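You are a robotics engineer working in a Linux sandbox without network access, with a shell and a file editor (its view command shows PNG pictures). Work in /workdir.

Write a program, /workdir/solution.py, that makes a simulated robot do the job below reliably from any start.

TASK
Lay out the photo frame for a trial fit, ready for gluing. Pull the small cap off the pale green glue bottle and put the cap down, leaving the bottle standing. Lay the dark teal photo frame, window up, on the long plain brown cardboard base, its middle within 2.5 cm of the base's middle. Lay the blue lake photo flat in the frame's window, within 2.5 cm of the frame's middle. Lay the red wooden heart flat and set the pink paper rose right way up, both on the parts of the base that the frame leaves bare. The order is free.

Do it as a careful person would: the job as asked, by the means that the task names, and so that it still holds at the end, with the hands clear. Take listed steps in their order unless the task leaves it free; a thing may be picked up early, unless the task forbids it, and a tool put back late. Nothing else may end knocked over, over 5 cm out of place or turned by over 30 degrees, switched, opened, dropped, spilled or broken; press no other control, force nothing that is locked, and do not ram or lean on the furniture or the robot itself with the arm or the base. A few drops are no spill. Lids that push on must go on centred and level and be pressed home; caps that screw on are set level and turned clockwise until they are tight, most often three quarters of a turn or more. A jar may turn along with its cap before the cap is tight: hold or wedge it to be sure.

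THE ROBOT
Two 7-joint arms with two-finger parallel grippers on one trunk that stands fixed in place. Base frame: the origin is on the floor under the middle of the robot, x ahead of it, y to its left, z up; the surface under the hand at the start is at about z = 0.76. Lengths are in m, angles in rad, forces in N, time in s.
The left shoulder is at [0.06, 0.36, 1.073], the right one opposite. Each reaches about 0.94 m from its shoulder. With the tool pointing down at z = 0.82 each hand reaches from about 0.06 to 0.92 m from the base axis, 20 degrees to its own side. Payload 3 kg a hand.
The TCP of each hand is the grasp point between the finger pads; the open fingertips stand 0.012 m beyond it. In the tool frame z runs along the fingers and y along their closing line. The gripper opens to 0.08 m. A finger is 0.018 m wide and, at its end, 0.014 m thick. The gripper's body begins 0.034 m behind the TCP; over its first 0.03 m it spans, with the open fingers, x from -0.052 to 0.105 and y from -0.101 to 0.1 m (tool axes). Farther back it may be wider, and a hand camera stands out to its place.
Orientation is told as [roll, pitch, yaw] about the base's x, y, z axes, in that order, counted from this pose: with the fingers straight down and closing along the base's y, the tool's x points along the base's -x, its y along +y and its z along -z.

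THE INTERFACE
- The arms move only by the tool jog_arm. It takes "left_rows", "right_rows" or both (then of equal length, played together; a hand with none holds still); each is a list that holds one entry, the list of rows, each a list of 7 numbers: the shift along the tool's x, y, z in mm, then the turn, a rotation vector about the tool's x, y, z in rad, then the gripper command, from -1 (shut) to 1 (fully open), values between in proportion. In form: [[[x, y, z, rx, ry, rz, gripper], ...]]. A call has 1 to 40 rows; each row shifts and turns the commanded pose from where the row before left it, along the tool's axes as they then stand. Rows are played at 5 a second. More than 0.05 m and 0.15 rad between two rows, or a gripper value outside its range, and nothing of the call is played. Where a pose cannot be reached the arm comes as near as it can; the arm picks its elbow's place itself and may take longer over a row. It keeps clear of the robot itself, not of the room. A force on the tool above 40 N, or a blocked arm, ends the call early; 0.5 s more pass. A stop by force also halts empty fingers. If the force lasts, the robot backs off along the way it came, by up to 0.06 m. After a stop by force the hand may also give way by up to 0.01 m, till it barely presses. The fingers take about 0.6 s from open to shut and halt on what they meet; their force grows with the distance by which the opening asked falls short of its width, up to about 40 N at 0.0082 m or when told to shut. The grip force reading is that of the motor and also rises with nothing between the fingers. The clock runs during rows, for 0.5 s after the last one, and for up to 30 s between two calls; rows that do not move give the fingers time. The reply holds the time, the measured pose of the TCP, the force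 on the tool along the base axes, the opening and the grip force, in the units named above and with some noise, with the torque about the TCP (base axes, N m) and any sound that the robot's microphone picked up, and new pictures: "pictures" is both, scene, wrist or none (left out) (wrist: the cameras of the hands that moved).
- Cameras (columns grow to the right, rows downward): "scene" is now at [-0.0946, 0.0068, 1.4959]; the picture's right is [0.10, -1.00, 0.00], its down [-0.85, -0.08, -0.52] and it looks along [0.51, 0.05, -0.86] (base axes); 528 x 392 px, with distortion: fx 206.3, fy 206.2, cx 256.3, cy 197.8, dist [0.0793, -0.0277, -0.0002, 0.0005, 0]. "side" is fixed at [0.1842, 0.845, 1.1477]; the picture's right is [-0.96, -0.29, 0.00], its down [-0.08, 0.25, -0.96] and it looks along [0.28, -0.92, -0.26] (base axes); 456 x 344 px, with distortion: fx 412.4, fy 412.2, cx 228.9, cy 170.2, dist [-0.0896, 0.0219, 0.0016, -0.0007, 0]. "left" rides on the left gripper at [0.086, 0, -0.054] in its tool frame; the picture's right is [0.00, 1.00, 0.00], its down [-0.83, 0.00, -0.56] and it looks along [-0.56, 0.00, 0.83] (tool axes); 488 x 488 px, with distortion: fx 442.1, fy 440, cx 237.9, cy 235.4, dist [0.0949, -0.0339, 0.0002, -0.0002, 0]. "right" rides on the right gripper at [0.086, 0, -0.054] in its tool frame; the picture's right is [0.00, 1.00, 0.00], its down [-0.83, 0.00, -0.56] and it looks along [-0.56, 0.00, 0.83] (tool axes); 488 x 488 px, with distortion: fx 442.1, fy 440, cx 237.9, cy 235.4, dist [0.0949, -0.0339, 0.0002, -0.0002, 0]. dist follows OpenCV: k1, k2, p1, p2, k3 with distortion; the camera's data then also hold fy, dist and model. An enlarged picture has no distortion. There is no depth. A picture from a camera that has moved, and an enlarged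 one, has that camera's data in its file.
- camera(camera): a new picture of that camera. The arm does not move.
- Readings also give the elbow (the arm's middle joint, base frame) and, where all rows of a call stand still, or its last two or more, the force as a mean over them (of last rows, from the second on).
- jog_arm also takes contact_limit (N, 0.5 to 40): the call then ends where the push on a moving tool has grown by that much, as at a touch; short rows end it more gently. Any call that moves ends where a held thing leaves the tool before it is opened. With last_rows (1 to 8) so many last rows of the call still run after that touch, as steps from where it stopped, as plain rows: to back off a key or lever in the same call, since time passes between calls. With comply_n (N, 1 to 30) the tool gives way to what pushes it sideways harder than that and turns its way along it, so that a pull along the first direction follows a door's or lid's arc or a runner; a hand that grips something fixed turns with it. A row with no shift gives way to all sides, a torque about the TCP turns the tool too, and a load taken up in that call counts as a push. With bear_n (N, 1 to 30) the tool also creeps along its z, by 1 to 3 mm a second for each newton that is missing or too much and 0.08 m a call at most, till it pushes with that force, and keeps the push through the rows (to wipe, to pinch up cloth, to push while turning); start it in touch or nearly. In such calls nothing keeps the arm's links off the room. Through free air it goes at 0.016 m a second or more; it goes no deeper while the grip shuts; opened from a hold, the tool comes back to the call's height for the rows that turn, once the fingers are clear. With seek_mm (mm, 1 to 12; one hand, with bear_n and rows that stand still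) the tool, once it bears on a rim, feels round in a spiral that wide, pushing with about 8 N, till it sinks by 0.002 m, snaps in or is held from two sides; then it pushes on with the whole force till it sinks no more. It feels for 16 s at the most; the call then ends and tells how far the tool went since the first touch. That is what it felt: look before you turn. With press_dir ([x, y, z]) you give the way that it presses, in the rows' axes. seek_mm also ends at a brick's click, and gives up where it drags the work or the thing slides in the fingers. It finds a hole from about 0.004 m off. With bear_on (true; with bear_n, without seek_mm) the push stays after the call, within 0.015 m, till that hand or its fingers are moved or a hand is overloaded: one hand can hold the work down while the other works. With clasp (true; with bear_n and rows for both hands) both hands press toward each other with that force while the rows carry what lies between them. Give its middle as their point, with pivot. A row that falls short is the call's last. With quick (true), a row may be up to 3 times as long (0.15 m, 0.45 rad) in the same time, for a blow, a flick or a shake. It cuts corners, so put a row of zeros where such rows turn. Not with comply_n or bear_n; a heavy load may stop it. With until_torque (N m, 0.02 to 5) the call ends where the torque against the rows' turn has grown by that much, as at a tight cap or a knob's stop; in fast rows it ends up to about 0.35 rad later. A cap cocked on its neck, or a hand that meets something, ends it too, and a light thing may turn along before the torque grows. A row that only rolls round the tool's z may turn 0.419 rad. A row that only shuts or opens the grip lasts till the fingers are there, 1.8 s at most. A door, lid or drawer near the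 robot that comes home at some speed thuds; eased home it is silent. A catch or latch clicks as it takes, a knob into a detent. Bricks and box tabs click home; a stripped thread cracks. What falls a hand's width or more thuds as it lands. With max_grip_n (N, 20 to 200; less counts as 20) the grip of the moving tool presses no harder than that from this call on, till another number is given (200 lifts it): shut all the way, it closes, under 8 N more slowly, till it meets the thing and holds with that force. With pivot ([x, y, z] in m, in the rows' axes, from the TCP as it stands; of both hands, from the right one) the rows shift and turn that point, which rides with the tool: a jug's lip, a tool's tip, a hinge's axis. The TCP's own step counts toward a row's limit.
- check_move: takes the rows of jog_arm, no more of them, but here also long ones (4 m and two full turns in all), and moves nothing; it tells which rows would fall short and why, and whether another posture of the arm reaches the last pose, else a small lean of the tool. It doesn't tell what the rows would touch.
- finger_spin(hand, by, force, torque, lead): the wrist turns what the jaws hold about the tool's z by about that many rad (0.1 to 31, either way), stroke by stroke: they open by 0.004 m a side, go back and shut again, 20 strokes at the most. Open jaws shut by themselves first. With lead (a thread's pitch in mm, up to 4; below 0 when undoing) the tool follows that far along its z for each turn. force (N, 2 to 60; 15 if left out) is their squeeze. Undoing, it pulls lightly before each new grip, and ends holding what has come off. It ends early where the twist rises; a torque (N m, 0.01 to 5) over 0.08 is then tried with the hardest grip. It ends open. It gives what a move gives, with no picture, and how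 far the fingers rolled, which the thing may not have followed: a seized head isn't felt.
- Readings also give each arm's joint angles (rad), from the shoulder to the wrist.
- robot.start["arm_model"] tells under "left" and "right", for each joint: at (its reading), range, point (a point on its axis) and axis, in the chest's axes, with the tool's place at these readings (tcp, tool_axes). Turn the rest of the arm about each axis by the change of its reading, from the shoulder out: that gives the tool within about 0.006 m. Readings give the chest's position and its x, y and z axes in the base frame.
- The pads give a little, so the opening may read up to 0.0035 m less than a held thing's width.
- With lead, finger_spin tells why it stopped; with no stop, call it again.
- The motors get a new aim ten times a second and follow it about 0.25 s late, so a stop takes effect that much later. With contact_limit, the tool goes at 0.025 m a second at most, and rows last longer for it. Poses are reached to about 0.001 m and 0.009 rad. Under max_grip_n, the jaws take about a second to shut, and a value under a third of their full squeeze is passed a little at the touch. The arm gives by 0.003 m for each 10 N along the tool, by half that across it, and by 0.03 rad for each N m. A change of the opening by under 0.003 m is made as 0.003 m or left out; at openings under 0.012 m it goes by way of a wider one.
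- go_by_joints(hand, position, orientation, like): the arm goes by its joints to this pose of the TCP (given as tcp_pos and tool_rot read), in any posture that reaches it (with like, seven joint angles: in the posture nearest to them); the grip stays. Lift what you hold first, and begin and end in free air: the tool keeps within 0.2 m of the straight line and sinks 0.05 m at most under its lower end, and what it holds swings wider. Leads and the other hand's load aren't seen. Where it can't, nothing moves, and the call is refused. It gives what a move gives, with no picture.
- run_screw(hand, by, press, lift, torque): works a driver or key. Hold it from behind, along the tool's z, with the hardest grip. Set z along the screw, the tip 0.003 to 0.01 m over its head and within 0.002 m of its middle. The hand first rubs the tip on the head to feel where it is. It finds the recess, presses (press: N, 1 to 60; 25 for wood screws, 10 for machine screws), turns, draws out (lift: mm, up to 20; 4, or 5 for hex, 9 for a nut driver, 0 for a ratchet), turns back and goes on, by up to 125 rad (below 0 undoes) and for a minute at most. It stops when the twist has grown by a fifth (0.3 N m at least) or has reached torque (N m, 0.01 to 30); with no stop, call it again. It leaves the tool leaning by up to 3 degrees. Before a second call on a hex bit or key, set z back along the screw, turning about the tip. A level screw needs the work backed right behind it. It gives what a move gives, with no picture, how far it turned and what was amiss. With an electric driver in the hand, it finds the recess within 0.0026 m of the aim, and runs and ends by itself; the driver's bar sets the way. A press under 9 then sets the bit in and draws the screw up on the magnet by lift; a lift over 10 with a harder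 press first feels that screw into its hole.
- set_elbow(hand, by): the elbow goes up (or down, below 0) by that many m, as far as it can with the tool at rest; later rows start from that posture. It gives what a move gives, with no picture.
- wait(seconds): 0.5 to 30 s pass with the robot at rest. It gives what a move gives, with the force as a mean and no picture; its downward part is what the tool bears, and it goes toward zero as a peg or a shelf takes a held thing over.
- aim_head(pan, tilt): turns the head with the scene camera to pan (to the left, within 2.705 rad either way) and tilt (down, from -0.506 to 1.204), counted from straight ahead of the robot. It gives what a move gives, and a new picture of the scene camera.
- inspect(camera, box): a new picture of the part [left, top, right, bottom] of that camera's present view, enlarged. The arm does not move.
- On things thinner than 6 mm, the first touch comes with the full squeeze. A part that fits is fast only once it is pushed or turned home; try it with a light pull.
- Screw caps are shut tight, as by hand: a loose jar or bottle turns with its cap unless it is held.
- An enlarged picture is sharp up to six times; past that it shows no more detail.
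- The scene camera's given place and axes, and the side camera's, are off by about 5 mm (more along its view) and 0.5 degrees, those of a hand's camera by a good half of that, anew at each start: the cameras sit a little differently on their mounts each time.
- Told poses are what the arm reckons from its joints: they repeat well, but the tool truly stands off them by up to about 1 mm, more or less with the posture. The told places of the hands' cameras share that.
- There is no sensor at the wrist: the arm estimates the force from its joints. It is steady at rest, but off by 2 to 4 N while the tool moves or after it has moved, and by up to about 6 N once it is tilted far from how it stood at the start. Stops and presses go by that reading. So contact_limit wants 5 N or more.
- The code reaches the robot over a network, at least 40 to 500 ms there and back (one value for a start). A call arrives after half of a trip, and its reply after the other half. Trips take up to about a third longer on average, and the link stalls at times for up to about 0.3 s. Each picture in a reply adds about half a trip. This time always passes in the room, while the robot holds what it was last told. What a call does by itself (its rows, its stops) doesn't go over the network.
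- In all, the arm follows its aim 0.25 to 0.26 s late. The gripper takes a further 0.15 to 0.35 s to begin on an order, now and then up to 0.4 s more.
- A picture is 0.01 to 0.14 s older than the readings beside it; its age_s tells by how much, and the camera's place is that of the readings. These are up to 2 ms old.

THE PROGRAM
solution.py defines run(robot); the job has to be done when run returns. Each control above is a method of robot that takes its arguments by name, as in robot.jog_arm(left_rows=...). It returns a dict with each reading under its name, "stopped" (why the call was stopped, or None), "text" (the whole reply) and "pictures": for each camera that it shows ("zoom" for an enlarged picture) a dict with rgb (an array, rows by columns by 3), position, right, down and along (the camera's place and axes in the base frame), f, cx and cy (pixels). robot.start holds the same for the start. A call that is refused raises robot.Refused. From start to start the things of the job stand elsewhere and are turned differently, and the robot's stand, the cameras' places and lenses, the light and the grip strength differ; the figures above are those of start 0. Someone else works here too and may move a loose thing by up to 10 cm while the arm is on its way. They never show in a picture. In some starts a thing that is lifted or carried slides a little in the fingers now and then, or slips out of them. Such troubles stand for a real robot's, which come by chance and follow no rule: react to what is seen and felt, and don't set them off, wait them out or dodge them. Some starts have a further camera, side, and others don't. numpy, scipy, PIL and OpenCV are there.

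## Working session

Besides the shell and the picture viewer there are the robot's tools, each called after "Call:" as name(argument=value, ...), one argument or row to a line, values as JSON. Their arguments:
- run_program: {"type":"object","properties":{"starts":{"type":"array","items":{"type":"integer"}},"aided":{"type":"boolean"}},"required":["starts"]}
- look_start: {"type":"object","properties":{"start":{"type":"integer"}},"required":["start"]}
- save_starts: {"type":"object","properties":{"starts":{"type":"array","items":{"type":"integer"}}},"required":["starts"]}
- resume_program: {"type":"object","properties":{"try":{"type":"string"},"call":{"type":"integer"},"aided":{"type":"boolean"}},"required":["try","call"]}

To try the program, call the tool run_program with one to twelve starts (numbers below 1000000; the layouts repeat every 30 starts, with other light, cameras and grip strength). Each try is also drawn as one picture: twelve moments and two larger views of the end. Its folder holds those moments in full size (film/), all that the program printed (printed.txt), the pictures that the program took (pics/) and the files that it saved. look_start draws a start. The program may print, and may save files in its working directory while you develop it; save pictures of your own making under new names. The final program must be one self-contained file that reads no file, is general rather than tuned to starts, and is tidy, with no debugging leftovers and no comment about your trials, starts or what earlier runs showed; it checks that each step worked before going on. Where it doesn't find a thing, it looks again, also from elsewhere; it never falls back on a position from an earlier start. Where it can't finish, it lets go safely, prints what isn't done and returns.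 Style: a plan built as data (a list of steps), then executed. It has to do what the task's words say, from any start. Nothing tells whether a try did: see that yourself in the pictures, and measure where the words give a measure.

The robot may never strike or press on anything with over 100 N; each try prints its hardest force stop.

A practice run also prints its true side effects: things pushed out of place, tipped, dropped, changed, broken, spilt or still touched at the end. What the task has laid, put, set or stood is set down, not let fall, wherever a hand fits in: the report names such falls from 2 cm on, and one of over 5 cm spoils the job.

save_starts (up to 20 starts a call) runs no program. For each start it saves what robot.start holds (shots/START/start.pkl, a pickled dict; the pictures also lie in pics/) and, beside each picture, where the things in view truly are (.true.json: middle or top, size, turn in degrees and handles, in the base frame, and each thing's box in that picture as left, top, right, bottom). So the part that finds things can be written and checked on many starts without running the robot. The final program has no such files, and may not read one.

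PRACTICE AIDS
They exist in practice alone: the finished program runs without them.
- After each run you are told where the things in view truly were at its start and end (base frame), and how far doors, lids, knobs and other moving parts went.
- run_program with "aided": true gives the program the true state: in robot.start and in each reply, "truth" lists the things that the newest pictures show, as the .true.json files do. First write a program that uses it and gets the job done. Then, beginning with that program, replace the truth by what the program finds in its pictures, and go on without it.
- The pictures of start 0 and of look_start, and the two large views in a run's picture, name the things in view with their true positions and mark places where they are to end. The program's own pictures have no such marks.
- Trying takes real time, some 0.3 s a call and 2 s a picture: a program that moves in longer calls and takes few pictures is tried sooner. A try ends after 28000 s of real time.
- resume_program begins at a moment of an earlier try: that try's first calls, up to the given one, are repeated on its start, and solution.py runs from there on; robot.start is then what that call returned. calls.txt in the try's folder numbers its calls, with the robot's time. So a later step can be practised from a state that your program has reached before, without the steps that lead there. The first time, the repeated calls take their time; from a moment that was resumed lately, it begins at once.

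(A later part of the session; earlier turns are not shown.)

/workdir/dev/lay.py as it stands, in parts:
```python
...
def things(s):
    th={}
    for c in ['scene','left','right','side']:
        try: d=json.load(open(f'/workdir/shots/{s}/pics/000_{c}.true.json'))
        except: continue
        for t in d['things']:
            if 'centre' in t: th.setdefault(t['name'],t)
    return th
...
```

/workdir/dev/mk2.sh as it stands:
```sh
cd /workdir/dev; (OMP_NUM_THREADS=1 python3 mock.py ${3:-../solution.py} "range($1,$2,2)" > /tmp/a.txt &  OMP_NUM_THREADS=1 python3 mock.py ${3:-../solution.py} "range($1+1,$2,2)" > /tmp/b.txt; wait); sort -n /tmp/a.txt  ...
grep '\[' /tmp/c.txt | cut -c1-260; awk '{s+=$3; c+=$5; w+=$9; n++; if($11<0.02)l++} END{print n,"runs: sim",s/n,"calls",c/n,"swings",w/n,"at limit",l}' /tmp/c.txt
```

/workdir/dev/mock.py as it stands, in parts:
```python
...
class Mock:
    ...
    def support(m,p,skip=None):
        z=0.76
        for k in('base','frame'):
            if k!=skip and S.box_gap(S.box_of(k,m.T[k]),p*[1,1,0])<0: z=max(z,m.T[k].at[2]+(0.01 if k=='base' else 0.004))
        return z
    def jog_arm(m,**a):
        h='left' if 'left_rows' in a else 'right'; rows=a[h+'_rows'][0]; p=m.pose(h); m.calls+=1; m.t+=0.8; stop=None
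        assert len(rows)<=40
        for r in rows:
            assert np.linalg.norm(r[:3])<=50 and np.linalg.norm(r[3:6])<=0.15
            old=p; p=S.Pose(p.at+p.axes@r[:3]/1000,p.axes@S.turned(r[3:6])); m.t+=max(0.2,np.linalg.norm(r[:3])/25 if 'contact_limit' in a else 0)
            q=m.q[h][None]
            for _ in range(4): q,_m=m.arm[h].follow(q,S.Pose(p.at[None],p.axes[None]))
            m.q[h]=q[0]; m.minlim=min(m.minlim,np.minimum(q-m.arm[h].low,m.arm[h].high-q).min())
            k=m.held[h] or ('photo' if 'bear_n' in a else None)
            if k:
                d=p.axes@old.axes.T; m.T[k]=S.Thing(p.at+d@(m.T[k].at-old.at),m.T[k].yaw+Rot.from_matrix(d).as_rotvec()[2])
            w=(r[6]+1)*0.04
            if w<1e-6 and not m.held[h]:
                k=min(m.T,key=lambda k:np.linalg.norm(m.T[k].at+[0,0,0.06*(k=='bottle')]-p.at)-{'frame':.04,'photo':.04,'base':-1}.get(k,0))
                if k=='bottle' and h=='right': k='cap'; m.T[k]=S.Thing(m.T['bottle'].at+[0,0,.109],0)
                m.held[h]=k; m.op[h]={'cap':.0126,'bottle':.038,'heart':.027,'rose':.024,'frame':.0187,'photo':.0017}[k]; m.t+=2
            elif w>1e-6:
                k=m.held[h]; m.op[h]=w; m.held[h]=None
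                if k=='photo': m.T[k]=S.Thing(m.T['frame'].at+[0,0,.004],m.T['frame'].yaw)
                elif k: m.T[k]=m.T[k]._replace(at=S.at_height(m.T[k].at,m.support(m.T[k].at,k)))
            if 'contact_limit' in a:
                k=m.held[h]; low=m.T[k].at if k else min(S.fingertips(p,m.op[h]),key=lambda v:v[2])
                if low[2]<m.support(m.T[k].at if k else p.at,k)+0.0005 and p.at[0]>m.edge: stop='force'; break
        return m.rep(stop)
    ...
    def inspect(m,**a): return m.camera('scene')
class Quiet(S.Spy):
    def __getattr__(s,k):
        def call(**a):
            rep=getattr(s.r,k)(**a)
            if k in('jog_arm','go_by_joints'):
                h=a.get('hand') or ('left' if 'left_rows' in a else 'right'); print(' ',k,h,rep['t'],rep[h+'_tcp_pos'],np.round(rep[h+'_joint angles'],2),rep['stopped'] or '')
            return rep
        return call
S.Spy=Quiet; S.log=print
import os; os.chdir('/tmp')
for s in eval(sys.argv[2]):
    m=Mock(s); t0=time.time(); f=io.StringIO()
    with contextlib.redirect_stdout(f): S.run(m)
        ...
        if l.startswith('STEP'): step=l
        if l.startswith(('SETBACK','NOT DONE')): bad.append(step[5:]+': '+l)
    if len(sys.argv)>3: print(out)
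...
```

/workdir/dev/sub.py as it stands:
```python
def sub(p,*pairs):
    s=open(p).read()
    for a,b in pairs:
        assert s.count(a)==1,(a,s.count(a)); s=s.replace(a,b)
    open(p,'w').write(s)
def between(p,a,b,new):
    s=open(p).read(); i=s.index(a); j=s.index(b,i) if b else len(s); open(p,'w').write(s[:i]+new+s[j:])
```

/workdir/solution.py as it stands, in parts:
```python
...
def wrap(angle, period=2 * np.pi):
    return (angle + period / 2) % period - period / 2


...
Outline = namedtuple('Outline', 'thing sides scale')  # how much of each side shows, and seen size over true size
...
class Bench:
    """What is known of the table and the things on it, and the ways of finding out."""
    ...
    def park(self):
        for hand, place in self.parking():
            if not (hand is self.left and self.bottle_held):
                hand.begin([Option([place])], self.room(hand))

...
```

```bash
        """Looks at a thing from the start of the best route to it; gives that route as it suits what was seen."""
        ruled_out, misses = [], 0
        for _ in range(7):
            self.find(name, ruled_out)
            hand.asked = OPEN
            hand.begin(self.shunning(options_for(self.things[name])), self.room(hand, name))
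            if self.measure(hand, name):
                near = [option for option in options_for(self.things[name]) if hand.is_at(option.poses[0], 0.035, 20 * DEG)]
                route = hand.arm.choose(hand.joints, near, self.room(hand, name)) if near else None
                if route:
                    return route
                continue
            self.poor_views.append(hand.pose.axes)
            misses += 1
            if misses % 2 == 0 or name == 'bottle':
                lost = {other: self.things.pop(other) for other in self.unseen}
                ruled_out += [lost[name].at] if name in lost and misses > 2 else []
        raise Setback(f'there was no good view of the {name}')

    def look(self, name, headings=ROUND):
        self.sight(self.right, name, lambda thing: views_of(name, thing, self.right, headings))
        return self.things[name]

    def look_at_edge(self):
        """Measures the table's front edge from above, where nothing hangs before it."""
        hand = self.right
        hand.begin(views_of('frame', Thing(np.array([self.edge, 0.02, TABLE]), 0.0), hand, [0.0]), self.room(hand))
        edge = hand_view(hand.picture()).table_edge(self.edge + 0.05, self.edge - 0.05, np.linspace(-0.07, 0.11, 61))
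        if edge is None:
            raise Setback("the table's edge did not show")
        self.edge = edge

    def true_cameras(self):
        """Finds how far the right hand's and the head's camera are off their given places, from two views of the frame."""
        hand = self.right
        self.find('frame')
        surveyed, frames, effects, heights = self.things['frame'], [], [], []
        for heading in (90 * DEG, -90 * DEG):
            frames.append(self.look('frame', [heading]))
            axes, eye = hand.pose.axes, hand.pose.at + hand.pose.axes @ CAMERA_PLACE
            ray = frames[-1].at - eye
            effects.append((axes - np.outer(ray, axes[2]) / ray[2])[:2])
            heights.append([*axes[2], -ray[2] * (1 / self.window.scale - 1)])
        height = np.mean(heights, axis=0)
        error = np.linalg.solve(np.vstack([effects[0] - effects[1], height[:3]]), [*(frames[1].at - frames[0].at)[:2], height[3]])
        if np.linalg.norm(np.cross(error, CAMERA_AXIS)) > 0.011 or abs(frames[1].yaw - frames[0].yaw) > 2 * DEG:
            raise Setback('the two views of the frame do not agree')
        hand.camera_error = error
        frame = frames[1]._replace(at=frames[1].at + np.r_[effects[1] @ error, 0])
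        if apart(frame.at, surveyed.at) < 0.03:
            self.head_error = at_height(frame.at - surveyed.at, 0)
            self.edge += self.head_error[0]
            self.things = {name: thing._replace(at=thing.at + self.head_error) for name, thing in self.things.items()}
        self.things['frame'] = frame
        self.cameras_trued = True


E
cat > src/f_work.py <<'E'
# ---------------------------------------------------------------- the work

CARRY_HEIGHT = 0.03  # of a thing's underside over the table: clear of a rose on the base
BOTTLE_GRIP_HEIGHT = 0.069
BOTTLE_LIFT = 0.013
OVERHANG = 0.032  # of the photo over the table's edge, so that a finger gets under it

# Openings at which each thing is held.
HOLDS = {'bottle': (0.033, 0.043), 'cap': (0.0095, 0.017), 'frame': (0.015, 0.026), 'photo': (0.0006, 0.004),
         'heart': (0.017, 0.036), 'rose': (0.017, 0.03)}
# Closing line, grip point in the thing's own axes, and cost.
GRIPS = {'heart': [(90 * DEG, (0.006, 0), 0.1), (45 * DEG, (0.002, 0.0035), 0), (-45 * DEG, (0.002, -0.0035), 0)],
         'rose': [(closing * DEG, (0, 0), 0) for closing in range(0, 180, 30)]}


def tips_on(point, axes):
    """The pose that has the lowest edge of the fingertips at a point."""
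    low_side = -np.sign(axes[2, 0]) * FINGER_HALF_WIDTH
    tilted = min(1.0, abs(axes[2, 0]) / 0.4)
    over = axes @ [0.4 * tilted * low_side, 0, FINGERTIP]
    return Pose(point - at_height(over, axes[2] @ [low_side, 0, FINGERTIP]), axes)


def fingertips(pose, width):
    """Points on the ends of the fingers at an opening."""
    across = [side * (width / 2 + out) for side in (-1, 1) for out in (0, FINGER_THICKNESS + 0.002)]
    return pose.at + lattice([-FINGER_HALF_WIDTH, FINGER_HALF_WIDTH], across, [FINGERTIP]) @ pose.axes.T


def under_photo(foot, heading, slope, dip, roll, depth, width):
    """The pose whose lower finger reaches by depth under the near end of a photo that slopes up from its far end."""
    end = foot + SIZE['photo'][0] * (np.sin(slope) * UP - np.cos(slope) * flat(heading))
    axes = tool(heading, dip)
    return Pose(end + axes @ [width / 2, 0, depth - FINGERTIP], tool(heading, dip, roll))


def transfer(name, thing, goal, grip):
    """The poses of moving a flat thing: view, over it, grip, lifted, over the goal, and set down."""
    end = carried(grip, thing, goal)
    high = grip.at[2] - thing.at[2] + max(TABLE + CARRY_HEIGHT, thing.at[2] + 0.015)
    return [view_of(name, thing, grip.axes), shifted(grip, 0.025 * UP), grip, raised(grip, high), raised(end, high), end]


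def bottle_grip(bottle):
    """The side grip of a standing bottle, with the fingers along its yaw."""
    return Pose(bottle.at + BOTTLE_GRIP_HEIGHT * UP, tool(bottle.yaw, 6 * DEG))


class Job(Bench):
    """The steps of the work, and the checks on them."""

    def __init__(self, robot):
        super().__init__(robot)
        self.bottle_home = None
        self.bottle_turn = 0.0
        self.cap_off = False

    # ---- taking and setting down

    def grasp(self, hand, name, force=20):
        hand.jaws(0, force)
        self.check_hold(hand, name)

    @staticmethod
    def check_hold(hand, name):
        least, most = HOLDS[name]
        if not least <= hand.opening <= most:
            raise Setback(f'the {name} is not in the fingers (opening {hand.opening:.4f} m)')

    def lower(self, hand, name, pose):
        """Lowers what a hand holds to a pose, or till it rests."""
        hand.move(shifted(pose, 0.01 * UP), step=0.01)
        if hand.feel(shifted(pose, 0.0002 * UP)):
            hand.play([shifted(hand.pose, 0.0007 * UP)], 0.003)
        self.check_hold(hand, name)

    def set_down(self, hand, name, pose):
        self.lower(hand, name, pose)
        hand.jaws(hand.opening + 0.016)
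        hand.move(shifted(hand.pose, 0.05 * UP), step=0.015)

    def finger_cost(self, pose, width, name):
        """Grows as the open fingers come near other things."""
        tips = fingertips(pose, width)
        below = [other for other, thing in self.things.items() if thing.at[2] + SIZE[other][2] < tips[:, 2].min() + 0.002]
        return 60 * max(0, 0.012 - self.space(tips, name, *below).min())

    def let_go(self, side):
        """After a setback: sets down what a hand may still hold, and draws it clear."""
        hand = getattr(self, side)
        if hand.asked == 0:
            hand.jaws(0, 20)
            if hand.opening > HOLDS['photo'][1]:
                hand.feel(Pose(at_height(hand.pose.at, TABLE), hand.pose.axes))
                hand.play([shifted(hand.pose, 0.001 * UP)], 0.003)
            hand.jaws(OPEN if hand is self.left else hand.opening + 0.02)
        clear = backed(hand.pose, 0.06 if hand is self.left else 0.03)
        if hand.pose.at[2] < TRAVEL_HEIGHT:
            hand.play([clear, raised(clear, TRAVEL_HEIGHT)], 0.015)
        if hand is self.left:
            self.bottle_held = False
            self.things.pop('bottle', None)

    # ---- bottle and cap

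    def bottle_spot(self):
        """A clear place for the bottle that both hands reach, away from the rest of the work."""
        places = lattice(np.arange(self.edge + 0.06, 0.62, 0.01), np.arange(0.16, 0.42, 0.01), [TABLE])
        work = np.min([box_gap(box_of(name, self.things[name]), places)
                       for name in ('frame', 'photo', 'base') if name in self.things], axis=0, initial=1.0)
        reach = np.linalg.norm((places - self.right.arm.shoulder)[:, :2], axis=1)
        score = (4 * np.minimum(self.space(places, 'bottle'), 0.055) + 2 * np.minimum(work, 0.13)
                 - 3 * np.maximum(reach - 0.82, 0) - 0.3 * np.linalg.norm(places[:, :2] - [0.5, 0.3], axis=1))
        return places[np.argmax(score)]

    def bottle_way(self, start, goal):
        """The poses that carry the bottle low over the table, round other things, to a goal."""
        bends = (start.at + goal.at) / 2 + lattice(*[np.linspace(-0.12, 0.12, 13)] * 2, [0])
        ways = np.concatenate([np.linspace(start.at, bends, 12), np.linspace(bends, goal.at, 12)])
        costs = (200 * (np.maximum(0.035 - self.space(ways, 'bottle'), 0) ** 2).sum(0)
                 + (np.linalg.norm(np.diff(ways, axis=0), axis=2) ** 2).sum(0) * 20 + (ways[..., 0].min(0) < self.edge + 0.04))
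        bend = Thing(bends[np.argmin(costs)], start.yaw + wrap(goal.yaw - start.yaw) / 2)
        return [shifted(bottle_grip(place), BOTTLE_LIFT * UP) for place in (start, bend, goal)] + [bottle_grip(goal)]

    def take_bottle(self, goal_for):
        """Takes the bottle by its side with the left hand and stands it where goal_for says for that heading."""
        hand = self.left

        def options(bottle):
            found = []
            for swerve in np.arange(-60, 46, 15) * DEG:
                bottle = bottle._replace(yaw=bearing(bottle.at - hand.arm.shoulder) + swerve)
                grip = bottle_grip(bottle)
                found.append(Option([view_of('bottle', bottle, tool(bottle.yaw, 25 * DEG)), backed(grip, 0.08), grip,
                                     *self.bottle_way(bottle, goal_for(bottle.yaw))], 0.1 * abs(swerve), bottle))
            return found

        route = self.sight(hand, 'bottle', options)
        bottle, grip = route.note, route.poses[2]
        for distance in (0.08, 0.04):
            hand.move(backed(grip, distance), step=0.015)
            if not self.measure(hand, 'bottle') or apart(self.things['bottle'].at, bottle.at) > 0.02:
                raise Setback('the bottle is no longer where it was seen')
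        if hand.feel(grip, step=0.004):
            raise Setback('the left hand met something on its way to the bottle')
        self.grasp(hand, 'bottle')
        self.bottle_held = True
        self.bottle_home = bottle.at if self.bottle_home is None else self.bottle_home
        self.carry_bottle(goal_for(bottle.yaw))

    def held_bottle(self):
        return Thing(at_height(self.left.pose.at, TABLE), bearing(self.left.pose.axes[:, 2]))

    def carry_bottle(self, goal):
        start = self.held_bottle()
        *way, end = self.bottle_way(start, goal)
        try:
            self.left.move(*way, step=0.012)
            self.lower(self.left, 'bottle', end)
        finally:
            self.things['bottle'] = self.held_bottle()
            self.bottle_turn += wrap(self.things['bottle'].yaw - start.yaw)

    def hold_bottle(self):
        spot = self.bottle_spot()
        self.take_bottle(lambda heading: Thing(spot, -90 * DEG))

    def cap_routes(self):
        """Ways to take the cap from the side opposite the left hand, pull it off and stand it beside the bottle."""
        bottle = self.held_bottle()
        places = np.array([bottle.at + reach * flat(bottle.yaw + side * DEG)
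                           for reach in (0.06, 0.08) for side in range(-60, 61, 20)])
        off_way = np.linalg.norm(places[:, None] - np.linspace(bottle.at, self.bottle_home, 20), axis=2).min(1)
        scores = (2 * np.minimum(self.space(places, 'bottle'), 0.035) + 2 * np.minimum(places[:, 0] - self.edge, 0.06)
                  + np.minimum(off_way, 0.06) + 0.1 * places[:, 1])
        seat, options = Thing(bottle.at + CAP_SEAT * UP, 0.0), []
        for dip, (place, score) in product((55 * DEG, 65 * DEG), zip(places, scores)):
            grip = Pose(seat.at + 0.017 * UP, tool(bottle.yaw + np.pi, dip))
            end = carried(grip, seat, Thing(place, 0.0))
            options.append(Option([backed(grip, 0.06), grip, shifted(grip, 0.028 * UP), raised(end, grip.at[2] + 0.028), end],
                                  -10 * score, place))
        return options

    def uncap(self):
        hand = self.right
        hand.asked = 0.035
        route = hand.begin(self.cap_routes(), self.room(hand))
        planned = self.held_bottle()
        for _ in range(3):
            if not self.measure(hand, 'bottle'):
                raise Setback('the top of the bottle did not show')
            if apart(self.things['bottle'].at, self.left.pose.at) < 0.008:
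                break
            self.left.jaws(0.055)
            if self.measure(hand, 'bottle'):
                self.left.move(bottle_grip(planned._replace(at=self.things['bottle'].at)), step=0.005)
            self.grasp(self.left, 'bottle')
        shift = self.things['bottle'].at - planned.at
        _, grip, pulled, over, end = (shifted(pose, shift) for pose in route.poses)
        hand.move(backed(grip, 0.03), step=0.01)
        if hand.feel(grip, step=0.003):
            raise Setback('the right hand met something on its way to the cap')
        self.grasp(hand, 'cap')
        hand.move(pulled, step=0.003)
        self.check_hold(hand, 'cap')
        self.cap_off = True
        hand.move(over, step=0.015)
        hand.move(shifted(end, 0.02 * UP), step=0.02)
        self.set_down(hand, 'cap', end)
        self.things['cap'] = Thing(route.note + shift, 0.0)

    def return_bottle(self):
        hand = self.left

        def home(heading):
            return Thing(self.bottle_home, heading - self.bottle_turn)

        if self.bottle_held:
            self.carry_bottle(home(self.held_bottle().yaw))
        else:
            self.take_bottle(home)
        self.bottle_held = False
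        hand.jaws(OPEN)
        hand.move(backed(hand.pose, 0.08), step=0.012)
        if not self.measure(hand, 'bottle'):
            raise Setback('the bottle does not show where it was stood')

    def bottle_stands_free(self):
        if self.bottle_held or 'bottle' not in self.things:
            return False
        return self.bottle_home is None or (apart(self.things['bottle'].at, self.bottle_home) < 0.03
                                            and abs(self.bottle_turn) < 20 * DEG)

    # ---- frame, heart and rose

    def frame_on_base(self):
        frame, base = self.things.get('frame'), self.things.get('base')
        return bool(frame and base and apart(frame.at, base.at) < 0.012
                    and abs(wrap(frame.yaw - base.yaw - np.pi / 2, np.pi)) < 15 * DEG)

    def frame_goal(self):
        """The frame lies across the base, which leaves both ends of the base bare."""
        base = self.things['base']
        return self.things['frame'] if self.frame_on_base() else Thing(base.at + SIZE['base'][2] * UP, base.yaw + np.pi / 2)

    def lay_frame(self):
        hand, base = self.right, self.look('base')
        border = (SIZE['frame'][1] + WINDOW[1]) / 4

        def options(frame):
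            found = []
            for side, facing, crossing in product((-1, 1), (0, np.pi), (-np.pi / 2, np.pi / 2)):
                for axes, cost in leanings(frame.yaw + facing, frame.at, hand.arm.shoulder):
                    grip = tips_on(to_world(frame, [0, side * border, WINDOW_FLOOR + 0.002]), axes)
                    poses = transfer('frame', frame, Thing(base.at + SIZE['base'][2] * UP, base.yaw + crossing), grip)
                    found.append(Option(poses, cost + sum(self.finger_cost(pose, 0.04, 'frame') for pose in (grip, poses[-1]))))
            return found

        _, above, grip, lifted, over, end = self.sight(hand, 'frame', options).poses
        frame = self.things['frame']
        hand.asked = 0.04
        hand.move(shifted(above, 0.02 * UP), above, step=0.02)
        if hand.feel(shifted(grip, (TABLE - frame.at[2]) * UP), step=0.0015):
            hand.move(shifted(hand.pose, 0.002 * UP), step=0.003)
        self.grasp(hand, 'frame')
        self.photo_play = -np.inf
        try:
            hand.move(raised(lifted, hand.pose.at[2] + 0.01), over, step=0.015)
            self.set_down(hand, 'frame', end)
        finally:
            spin = bearing(hand.pose.axes[:, 1]) - bearing(grip.axes[:, 1])
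            self.things['frame'] = self.lying('frame', hand.pose.at + turned(spin * UP) @ (frame.at - grip.at), frame.yaw + spin)
        self.look('base')

    def on_bare_base(self, name):
        if not {name, 'base'} <= set(self.things):
            return False
        middle = at_height(self.things[name].at, 0)
        return (box_gap(box_of('base', self.things['base']), middle) < -0.017
                and box_gap(box_of('frame', self.frame_goal()), middle) > SIZE[name][1] / 2 + 0.003)

    def off_frame_place(self, name):
        """Whether the heart or the rose leaves room for the frame and the fingers that bring it."""
        if not {name, 'base'} <= set(self.things) or self.on_bare_base(name):
            return True
        return box_gap(box_of('frame', self.frame_goal()), at_height(self.things[name].at, 0)) > 0.035

    def bare_spot(self, name):
        """The middle of the base's bare end that falls to the heart or the rose."""
        base = self.things['base']
        shift = to_local(base, self.frame_goal().at)[0]
        ends = [to_world(base, [shift / 2 + side * (SIZE['base'][0] + SIZE['frame'][1]) / 4, 0, SIZE['base'][2]])
                for side in (-1, 1)]
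        own = self.things[name].at
        other = self.things.get({'heart': 'rose', 'rose': 'heart'}[name])
        if other is None:
            return min(ends, key=lambda end: apart(end, own))
        costs = [apart(ends[k], own) + apart(ends[1 - k], other.at) + (apart(ends[k], other.at) < 0.05) for k in (0, 1)]
        return ends[int(np.argmin(costs))]

    def lay_trim(self, name):
        """Moves the heart or the rose onto a bare end of the base."""
        hand, width = self.right, SIZE[name][1] + 0.018
        if 'base' not in self.things or not self.frame_on_base():
            self.look('base')

        def options(thing):
            found, spot = [], self.bare_spot(name)
            for (closing, offset, cost), side, spin in product(GRIPS[name], (-1, 1), (-60 * DEG, 0, 60 * DEG)):
                for axes, lean_cost in leanings(thing.yaw + closing + side * np.pi / 2, thing.at, hand.arm.shoulder):
                    grip = tips_on(to_world(thing, [*offset, 0.001]), axes)
                    poses = transfer(name, thing, Thing(spot, thing.yaw + spin), grip)
                    crowding = sum(self.finger_cost(pose, width, name) for pose in (grip, poses[-1]))
                    found.append(Option(poses, cost + lean_cost + 0.05 * abs(spin) + crowding))
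            return found

        _, above, grip, lifted, over, end = self.sight(hand, name, options).poses
        hand.asked = width
        hand.move(above, shifted(grip, 0.016 * UP), step=0.015)
        hand.feel(shifted(grip, -0.0035 * UP))
        if hand.pose.at[2] > grip.at[2] + 0.002:
            raise Setback(f'the fingers came down on something at the {name}')
        hand.move(shifted(hand.pose, 0.0007 * UP), step=0.003)
        self.grasp(hand, name)
        try:
            hand.move(lifted, over, step=0.015)
            self.set_down(hand, name, end)
        finally:
            self.things[name] = self.lying(name, hand.pose.at, 0.0)
        self.look('base')

    # ---- photo

    def photo_in_window(self):
        return self.photo_play > -0.0005

    def slide_photo(self, path_for):
        """Presses on the photo with both fingertips and slides it along the places that path_for gives."""
        hand = self.right

        def options(photo):
            photo = photo._replace(yaw=wrap(photo.yaw, np.pi))
            found, path = [], path_for(photo)
            for facing in (0, np.pi):
                for axes, cost in leanings(photo.yaw + facing, photo.at, hand.arm.shoulder):
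                    press = tips_on(to_world(photo, [0.006, 0, SIZE['photo'][2]]), axes)
                    found.append(Option([view_of('photo', photo, axes), shifted(press, 0.012 * UP), press,
                                         *[carried(press, photo, place) for place in path]], cost, path[-1]))
            return found

        route = self.sight(hand, 'photo', options)
        _, above, press, *path = route.poses
        photo = self.things['photo']
        hand.asked = 0.024
        hand.move(shifted(above, 0.02 * UP), above, step=0.02)
        if not hand.feel(shifted(press, -0.008 * UP)):
            raise Setback('the fingers did not meet the photo')
        if not self.measure(hand, 'photo') or apart(self.things['photo'].at, photo.at) > 0.01:
            print('PRESS CHECK FAILED', self.unseen, self.things['photo'].at - photo.at)
        hand.play([shifted(pose, (hand.pose.at[2] - press.at[2]) * UP) for pose in path], 0.008, bear_n=5)
        self.things['photo'] = route.note
        hand.move(shifted(hand.pose, 0.03 * UP), step=0.01)

    def way_to_edge(self, photo):
        """Two places by which the photo slides clear of other things till it juts over the table's edge."""
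        outline = lattice([-0.5, 0, 0.5], [-0.5, 0, 0.5], [0]) * SIZE['photo']
        best = None
        for back, aside, end_y in product((0.0, 0.05, 0.12), np.arange(-2, 7) * 0.02, np.arange(-6, 9) * 0.02):
            end = np.array([self.edge - OVERHANG + SIZE['photo'][0] / 2, end_y, photo.at[2]])
            via = np.array([max(end[0], photo.at[0] - back), photo.at[1] + aside, photo.at[2]])
            middles = np.vstack([np.linspace(photo.at, via, 6), np.linspace(via, end, 14)])
            space = self.space(middles[:, None] + outline, 'photo').min(1)
            cost = (np.sum(np.maximum(0.025 - space, 0) ** 2) * 500 + apart(photo.at, via) + apart(via, end)
                    + 0.3 * abs(end_y - 0.02))
            if best is None or cost < best[0]:
                best = cost, [Thing(via, photo.yaw if back == aside == 0 else 0.0), Thing(end, 0.0)]
        return best[1]

    def juts_out(self):
        photo = self.things['photo']
        return (abs(self.edge - photo.at[0] + SIZE['photo'][0] / 2 - OVERHANG) < 0.006
                and abs(wrap(photo.yaw, np.pi)) < 8 * DEG)

    def photo_routes(self):
        """Ways to pinch the jutting photo, stand its far end in the window and let it down on the lower finger."""
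        photo, window = self.things['photo'], self.window_floor()
        heading = wrap(photo.yaw, np.pi)
        foot = at_height(photo.at + flat(heading) * SIZE['photo'][0] / 2, TABLE)
        options = []
        for roll, facing, dip in product((np.pi / 2, -np.pi / 2), (0, np.pi), np.array([46, 54, 62]) * DEG):
            scoop = [under_photo(foot + 0.002 * part * flat(heading), heading, 14 * DEG * part, (49 - 9 * part) * DEG,
                                 roll, 0.017, OPEN) for part in (0, 0.5, 1)]
            before = shifted(scoop[0], -0.004 * flat(heading))
            way = window.yaw + facing
            goal = window.at + 0.0005 * UP + (WINDOW[0] / 2 - 0.005) * flat(way)
            stood = under_photo(goal, way, dip + 2 * DEG, dip, roll, 0.014, 0)
            lowered = [under_photo(goal, way, slope, dip + part * (62 * DEG - dip), roll, 0.012, 0.03)
                       for part, slope in zip((0.25, 0.5, 0.75, 1), np.linspace(dip - 7 * DEG, 16 * DEG, 5)[1:])]
            options.append(Option([backed(before, 0.07), before, *scoop, shifted(scoop[-1], [0.04, 0, 0.045]),
                                   shifted(stood, 0.025 * UP), stood, *lowered, shifted(lowered[-1], -0.014 * flat(way))],
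                                  abs(dip - 46 * DEG)))
        return options

    def carry_photo(self):
        """Slides the photo to the table's edge, as it is too thin to be taken off the top, and lays it in the window."""
        hand = self.right
        self.look_at_edge()
        for _ in range(3):
            if 'photo' not in self.things or not self.juts_out():
                self.slide_photo(self.way_to_edge)
            self.look('frame')
            self.look('photo', np.arange(-90, 91, 30) * DEG)
            if self.juts_out():
                break
        else:
            raise Setback('the photo did not come to the edge of the table')
        _, before, *scoop, lifted, over, stood = (poses := hand.begin(self.photo_routes(), self.room(hand, 'photo')).poses)[:8]
        *lowered, drawn = poses[8:]
        hand.move(before, step=0.01)
        hand.move(*scoop, step=0.005)
        self.grasp(hand, 'photo', force=200)
        try:
            hand.move(lifted, over, step=0.015)
            hand.move(stood, step=0.005)
            self.check_hold(hand, 'photo')
        finally:
            self.things['photo'] = self.lying('photo', hand.pose.at + 0.04 * hand.pose.axes[:, 2], bearing(hand.pose.axes[:, 2]))
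        hand.jaws(0.03)
        hand.move(*lowered, step=0.005)
        hand.move(drawn, shifted(drawn, 0.04 * UP), step=0.005)

    def lay_photo(self):
        """Brings the photo to the window or, where it already lies over it, slides it to the middle."""
        self.find('photo')
        photo, window = self.things['photo'], self.window_floor()
        if apart(photo.at, window.at) < 0.06:
            self.slide_photo(lambda photo: [Thing(at_height(window.at, photo.at[2]), photo.yaw + wrap(window.yaw - photo.yaw, np.pi))])
        else:
            self.carry_photo()
        self.look('frame', window.yaw + np.array([-30, 0, 30, 150, 180, 210]) * DEG)


E
cat > src/g_plan.py <<'E'
# ---------------------------------------------------------------- the plan

Step = namedtuple('Step', 'goal hand action is_done needs', defaults=(lambda job: True,))
TRIES = 6


def trim_step(goal, name, is_done):
    return Step(goal, 'right', lambda job: job.lay_trim(name), lambda job: is_done(job, name))


PREPARING = [
    Step('look over the table', 'right', Job.survey, lambda job: job.chart is not None),
    Step('true the cameras', 'right', Job.true_cameras, lambda job: job.cameras_trued),
    Step('hold the bottle', 'left', Job.hold_bottle, lambda job: job.bottle_held),
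]
UNCAPPING = [
    Step('pull the cap off and put it down', 'right', Job.uncap, lambda job: job.cap_off, lambda job: job.bottle_held),
]
CLEARING = [trim_step(f"move the {name} out of the frame's way", name, Job.off_frame_place) for name in ('heart', 'rose')]
LAYING = [
    Step('lay the frame on the base', 'right', Job.lay_frame, Job.frame_on_base),
    Step('lay the photo in the window', 'right', Job.lay_photo, Job.photo_in_window, Job.frame_on_base),
    trim_step('lay the heart on the base', 'heart', Job.on_bare_base),
    trim_step('set the rose on the base', 'rose', Job.on_bare_base),
]
FINISHING = [
    Step('stand the bottle back in its place', 'left', Job.return_bottle, Job.bottle_stands_free),
    Step('take the hands clear', 'right', Job.park, lambda job: not job.parking()),
]
# The laying steps come twice: the second round mends whatever a later step has disturbed.
PLAN = PREPARING + UNCAPPING + CLEARING + LAYING + LAYING + FINISHING


def carry_out(job, step):
    """Tries a step till its check holds; a step whose check already holds is passed over."""
    job.poor_views = []
    for _ in range(TRIES):
        if step.is_done(job) or not step.needs(job):
            return
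        try:
            step.action(job)
        except (Setback, job.robot.Refused) as setback:
            print(f'Trying to {step.goal}: {setback}.')
            job.let_go(step.hand)


def run(robot):
    job = Job(robot)
    for step in PLAN:
        carry_out(job, step)
    undone = [step.goal for step in UNCAPPING + LAYING + FINISHING if not step.is_done(job)]
    print('Not done: ' + '; '.join(undone) + '.' if undone else 'All done.')
E
cat > dev/spy.py <<'E'


# ======== development only: logs calls, pictures and errors against the truth
import pickle, traceback
NAMES={'bottle':'glue bottle','frame':'photo frame','base':'cardboard base','photo':'lake photo','heart':'wooden heart','rose':'rolled paper rose','cap':'glue bottle cap'}
TRUTH={}; SHOTS=[]; LOG=[]
def log(*a): LOG.append(' '.join(map(str,a)))
def note(rep):
    tr=rep.get('truth')
    if tr:
        if isinstance(tr,dict): tr=tr.get('things',tr)
        for t in tr:
            if 'centre' in t: TRUTH[t['name']]=t
    return rep
def true_thing(name):
    t=TRUTH.get(NAMES[name])
    if t is None: return None
    if name=='photo':
        c=np.array(t['own_corners']); return Thing(np.r_[c.mean(0)[:2],c[:,2].min()],bearing(c[2]+c[3]-c[1]-c[0]))
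    return Thing(np.r_[t['centre'][:2],t['foot_top_z'][0]],(t['yaw']+90-5*(name=='base'))*DEG)
class Spy:
    def __init__(s,robot):
        s.r=robot; s.start=note(robot.start); s.Refused=robot.Refused; s.n=0; s.tag='survey'; s.job=None
    def __getattr__(s,k):
        def call(**a):
            s.n+=1
            rep=note(getattr(s.r,k)(**a))
            for c,p in (rep.get('pictures') or {}).items():
                SHOTS.append(dict(call=s.n,tag='survey' if c in('scene','zoom') else s.tag,cam=c,pic={k:v for k,v in p.items() if k!='rgb'},png=cv2.imencode('.png',p['rgb'])[1],truth={n:true_thing(n) and tuple(true_thing(n)) for n in NAMES},
                    known={n:tuple(t) for n,t in s.job.things.items()},edge=s.job.edge,error=getattr(s.job,c).pose.axes@getattr(s.job,c).camera_error if c in('left','right') else s.job.head_error))
            if k in('jog_arm','go_by_joints'):
                h=a.get('hand') or ('left' if 'left_rows' in a else 'right')
                log(f"  {s.n} t={rep['t']} {k[:3]} {h[0]} n={len(a.get(h+'_rows',[[]])[0])} p={rep[h+'_tcp_pos']} F={rep[h+'_contact_force']} op={rep[h+'_opening']} {rep['stopped'] or ''}")
            return rep
        return call
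_spot,_spotted,_see,_measure,_edge,_true,_carry_out,_run,_init=spot,Bench.spotted,Bench.see,Bench.measure,Bench.look_at_edge,Bench.true_cameras,carry_out,run,Job.__init__
def spot(view,name,*a):
    r=_spot(view,name,*a); view.score=r[0]; return r
def miss(name,t):
    T=true_thing(name)
    if not t: return 'NONE'
    return f'{np.round(t.at,4)} {t.yaw/DEG:.1f}'+('' if T is None else f' err {np.round(1000*(t.at-T.at),1)} {wrap(t.yaw-T.yaw,2*np.pi if name=="heart" else np.pi)/DEG*(name not in("rose","bottle")):.1f}')
def spotted(self,view,name,allowed):
    t=_spotted(self,view,name,allowed)
    if view.eye[2]>1.4: log(' survey',name,f'{view.score:.2f}',miss(name,t))
    return t
def see(self,view,name):
    r=_see(self,view,name); log(' see',self.robot.n,name,f'{view.score:.2f}',miss(name,r and self.things[name])); return r
def measure(self,hand,name):
    self.robot.tag=name; r=_measure(self,hand,name)
    if name=='frame' and self.window: log(' window',np.round(1000*self.window.thing.at[:2],1),np.round(self.window.sides,1),round(self.window.scale,3),'play',round(1000*self.photo_play,1))
    return r
def look_at_edge(self):
    self.robot.tag='edge'; e=self.edge; _edge(self); log(' edge',round(e,4),'->',round(self.edge,4))
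def true_cameras(self):
    _true(self); log(' trued',np.round(1000*self.right.camera_error,1),np.round(1000*self.head_error,1))
def init(self,robot): _init(self,robot); robot.job=self
Bench.spotted,Bench.see,Bench.measure,Bench.look_at_edge,Job.__init__=spotted,see,measure,look_at_edge,init
PLAN=[s._replace(action=true_cameras) if s.action is _true else s for s in PLAN]
def carry_out(job,step):
    if not step.is_done(job): log('STEP',step.goal,job.robot.n)
    _carry_out(job,step)
_print=print
def print(*a): log('PRINT',*a); _print(*a)
def run(robot):
    try: _run(Spy(robot))
    except Exception: print(traceback.format_exc())
    finally:
        open('log.txt','w').write('\n'.join(LOG)+'\n'); pickle.dump(SHOTS,open('shots.pkl','wb'))
E
cat > dev/mka.sh <<'E'
cd /workdir; cat src/[a-g]_*.py > final.py; cat final.py dev/spy.py "$@" > solution.py; python3 -c "import solution"
E
sh dev/mka.sh; python3 --version; wc -l final.py
```

```text
Python 3.13.15
1351 final.py
```

```bash
cd /workdir/dev; python3 - <<'E'
from sub import *
between('mock.py','class Quiet(','import os;','''class FakeView:
    eye=np.array([0,0,1.]); score=1
    def balance(s,e): return s
    def table_edge(s,*a): return M.edge+0.002
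    def sample(s,l,p,o): return np.ones(np.shape(p)[:-1])
S.hand_view=lambda p: FakeView()
def f_see(self,view,name):
    t=M.T[name]; old=self.things.get(name)
    if old and name not in S.PATCH: t=t._replace(yaw=old.yaw+S.wrap(t.yaw-old.yaw,np.pi))
    self.things[name]=t; return True
def f_survey(self,ruled_out=()):
    self.park()
    if self.chart is None: self.edge=M.edge
    self.chart=FakeView()
    for n in S.THINGS: self.things.setdefault(n,M.T[n])
S._see=f_see; S.Bench.survey=f_survey; S.PLAN[0]=S.PLAN[0]._replace(action=f_survey)
S.window_outline=lambda v,f: S.Outline(f,np.ones(4),1.0)
class Quiet(S.Spy):
    def __getattr__(s,k):
        def call(**a):
            rep=getattr(s.r,k)(**a)
            if k in('jog_arm','go_by_joints'):
                h=a.get('hand') or ('left' if 'left_rows' in a else 'right'); print(' ',k,h,rep['t'],rep[h+'_tcp_pos'],np.round(rep[h+'_joint angles'],2),rep['stopped'] or '')
            return rep
        return call
S.Spy=Quiet; S.log=print; S.print=print
''')
sub('mock.py',("m=Mock(s); t0","M=m=Mock(s); t0"),("if l.startswith(('SETBACK','NOT DONE')): bad.append(step[5:]+': '+l)","if l.startswith(('Trying','Not done','Traceback','PRESS')): bad.append(l)"),
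 ("if low[2]<m.support(m.T[k].at if k else p.at,k)+0.0005","if low[2]<m.support(m.T[k].at if k else p.at,k)-0.0001"))
E
python3 mock.py ../solution.py "[0]" v | cut -c1-150 | grep -v "jog_arm\|go_by" | head -70
```

```text
STEP look over the table 0
STEP true the cameras 0
 see 0 frame 1.00 [0.464 0.041 0.76 ] 0.0 err [0. 0. 0.] 0.0
 window [0. 0.] [1. 1. 1. 1.] 1.0 play -inf
 see 0 frame 1.00 [0.464 0.041 0.76 ] 0.0 err [0. 0. 0.] 0.0
 window [0. 0.] [1. 1. 1. 1.] 1.0 play -inf
 trued [ 0.  0. -0.] [0. 0. 0.]
STEP hold the bottle 0
 see 0 bottle 1.00 [0.503 0.26  0.76 ] 143.0 err [0. 0. 0.] 0.0
 see 0 bottle 1.00 [0.503 0.26  0.76 ] 143.0 err [0. 0. 0.] 0.0
 see 0 bottle 1.00 [0.503 0.26  0.76 ] 143.0 err [0. 0. 0.] 0.0
STEP pull the cap off and put it down 0
 see 0 bottle 1.00 [0.5    0.3    0.7602] 125.7 err [0. 0. 0.] 0.0
STEP move the heart out of the frame's way 0
 see 0 base 1.00 [ 0.542 -0.185  0.76 ] 181.0 err [0. 0. 0.] 0.0
 see 0 heart 1.00 [ 0.588 -0.29   0.76 ] 14.0 err [0. 0. 0.] 0.0
 see 0 heart 1.00 [ 0.588 -0.29   0.76 ] 14.0 err [0. 0. 0.] 0.0
 see 0 base 1.00 [ 0.542 -0.185  0.76 ] 181.0 err [0. 0. 0.] 0.0
 see 0 heart 1.00 [ 0.6282 -0.1834  0.77  ] 14.0 err [0. 0. 0.] 0.0
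STEP lay the frame on the base 0
 see 0 base 1.00 [ 0.542 -0.185  0.76 ] 181.0 err [0. 0. 0.] 0.0
 see 0 heart 1.00 [ 0.6282 -0.1834  0.77  ] 14.0 err [0. 0. 0.] 0.0
 see 0 frame 1.00 [0.464 0.041 0.76 ] 0.0 err [0. 0. 0.] 0.0
 window [0. 0.] [1. 1. 1. 1.] 1.0 play -inf
 see 0 frame 1.00 [ 0.542 -0.185  0.77 ] -89.0 err [0. 0. 0.] 0.0
 see 0 base 1.00 [ 0.542 -0.185  0.76 ] 181.0 err [0. 0. 0.] 0.0
 see 0 heart 1.00 [ 0.6282 -0.1834  0.77  ] 14.0 err [0. 0. 0.] 0.0
STEP lay the photo in the window 0
 edge 0.22 -> 0.222
 see 0 photo 1.00 [ 0.6  -0.06  0.76] 7.0 err [0. 0. 0.] 0.0
 see 0 photo 1.00 [ 0.6  -0.06  0.76] 7.0 err [0. 0. 0.] 0.0
 see 0 frame 1.00 [ 0.542 -0.185  0.77 ] -89.0 err [0. 0. 0.] 0.0
 window [0. 0.] [1. 1. 1. 1.] 1.0 play -inf
 see 0 photo 1.00 [0.2386 0.02   0.76  ] 0.0 err [0. 0. 0.] 0.0
 see 0 frame 1.00 [ 0.542 -0.185  0.77 ] -89.0 err [0. 0. 0.] 0.0
 see 0 photo 1.00 [ 0.542 -0.185  0.774] -89.0 err [0. 0. 0.] 0.0
 window [0. 0.] [1. 1. 1. 1.] 1.0 play 3.0
STEP set the rose on the base 0
 see 0 rose 1.00 [ 0.339 -0.341  0.76 ] -19.0 err [0. 0. 0.] 0.0
 see 0 frame 1.00 [ 0.542 -0.185  0.77 ] -89.0 err [0. 0. 0.] 0.0
 see 0 base 1.00 [ 0.542 -0.185  0.76 ] 181.0 err [0. 0. 0.] 0.0
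 see 0 heart 1.00 [ 0.6282 -0.1834  0.77  ] 14.0 err [0. 0. 0.] 0.0
 see 0 rose 1.00 [ 0.4558 -0.1865  0.77  ] -19.0 err [0. 0. 0.] 0.0
STEP stand the bottle back in its place 0
 see 0 bottle 1.00 [0.503 0.26  0.76 ] 143.0 err [0. 0. 0.] 0.0
STEP take the hands clear 0
All done.

0 sim 227s calls 110 pics 21 swings 2 lim 0.22 cpu 7s 
```

```bash
cd /workdir; cp solution.py /tmp/sol_a.py; (timeout 1500 sh dev/mk2.sh 0 60 /tmp/sol_a.py > /tmp/mock_a.txt 2>&1 &) ; sleep 1; echo started
```

```text
started
```

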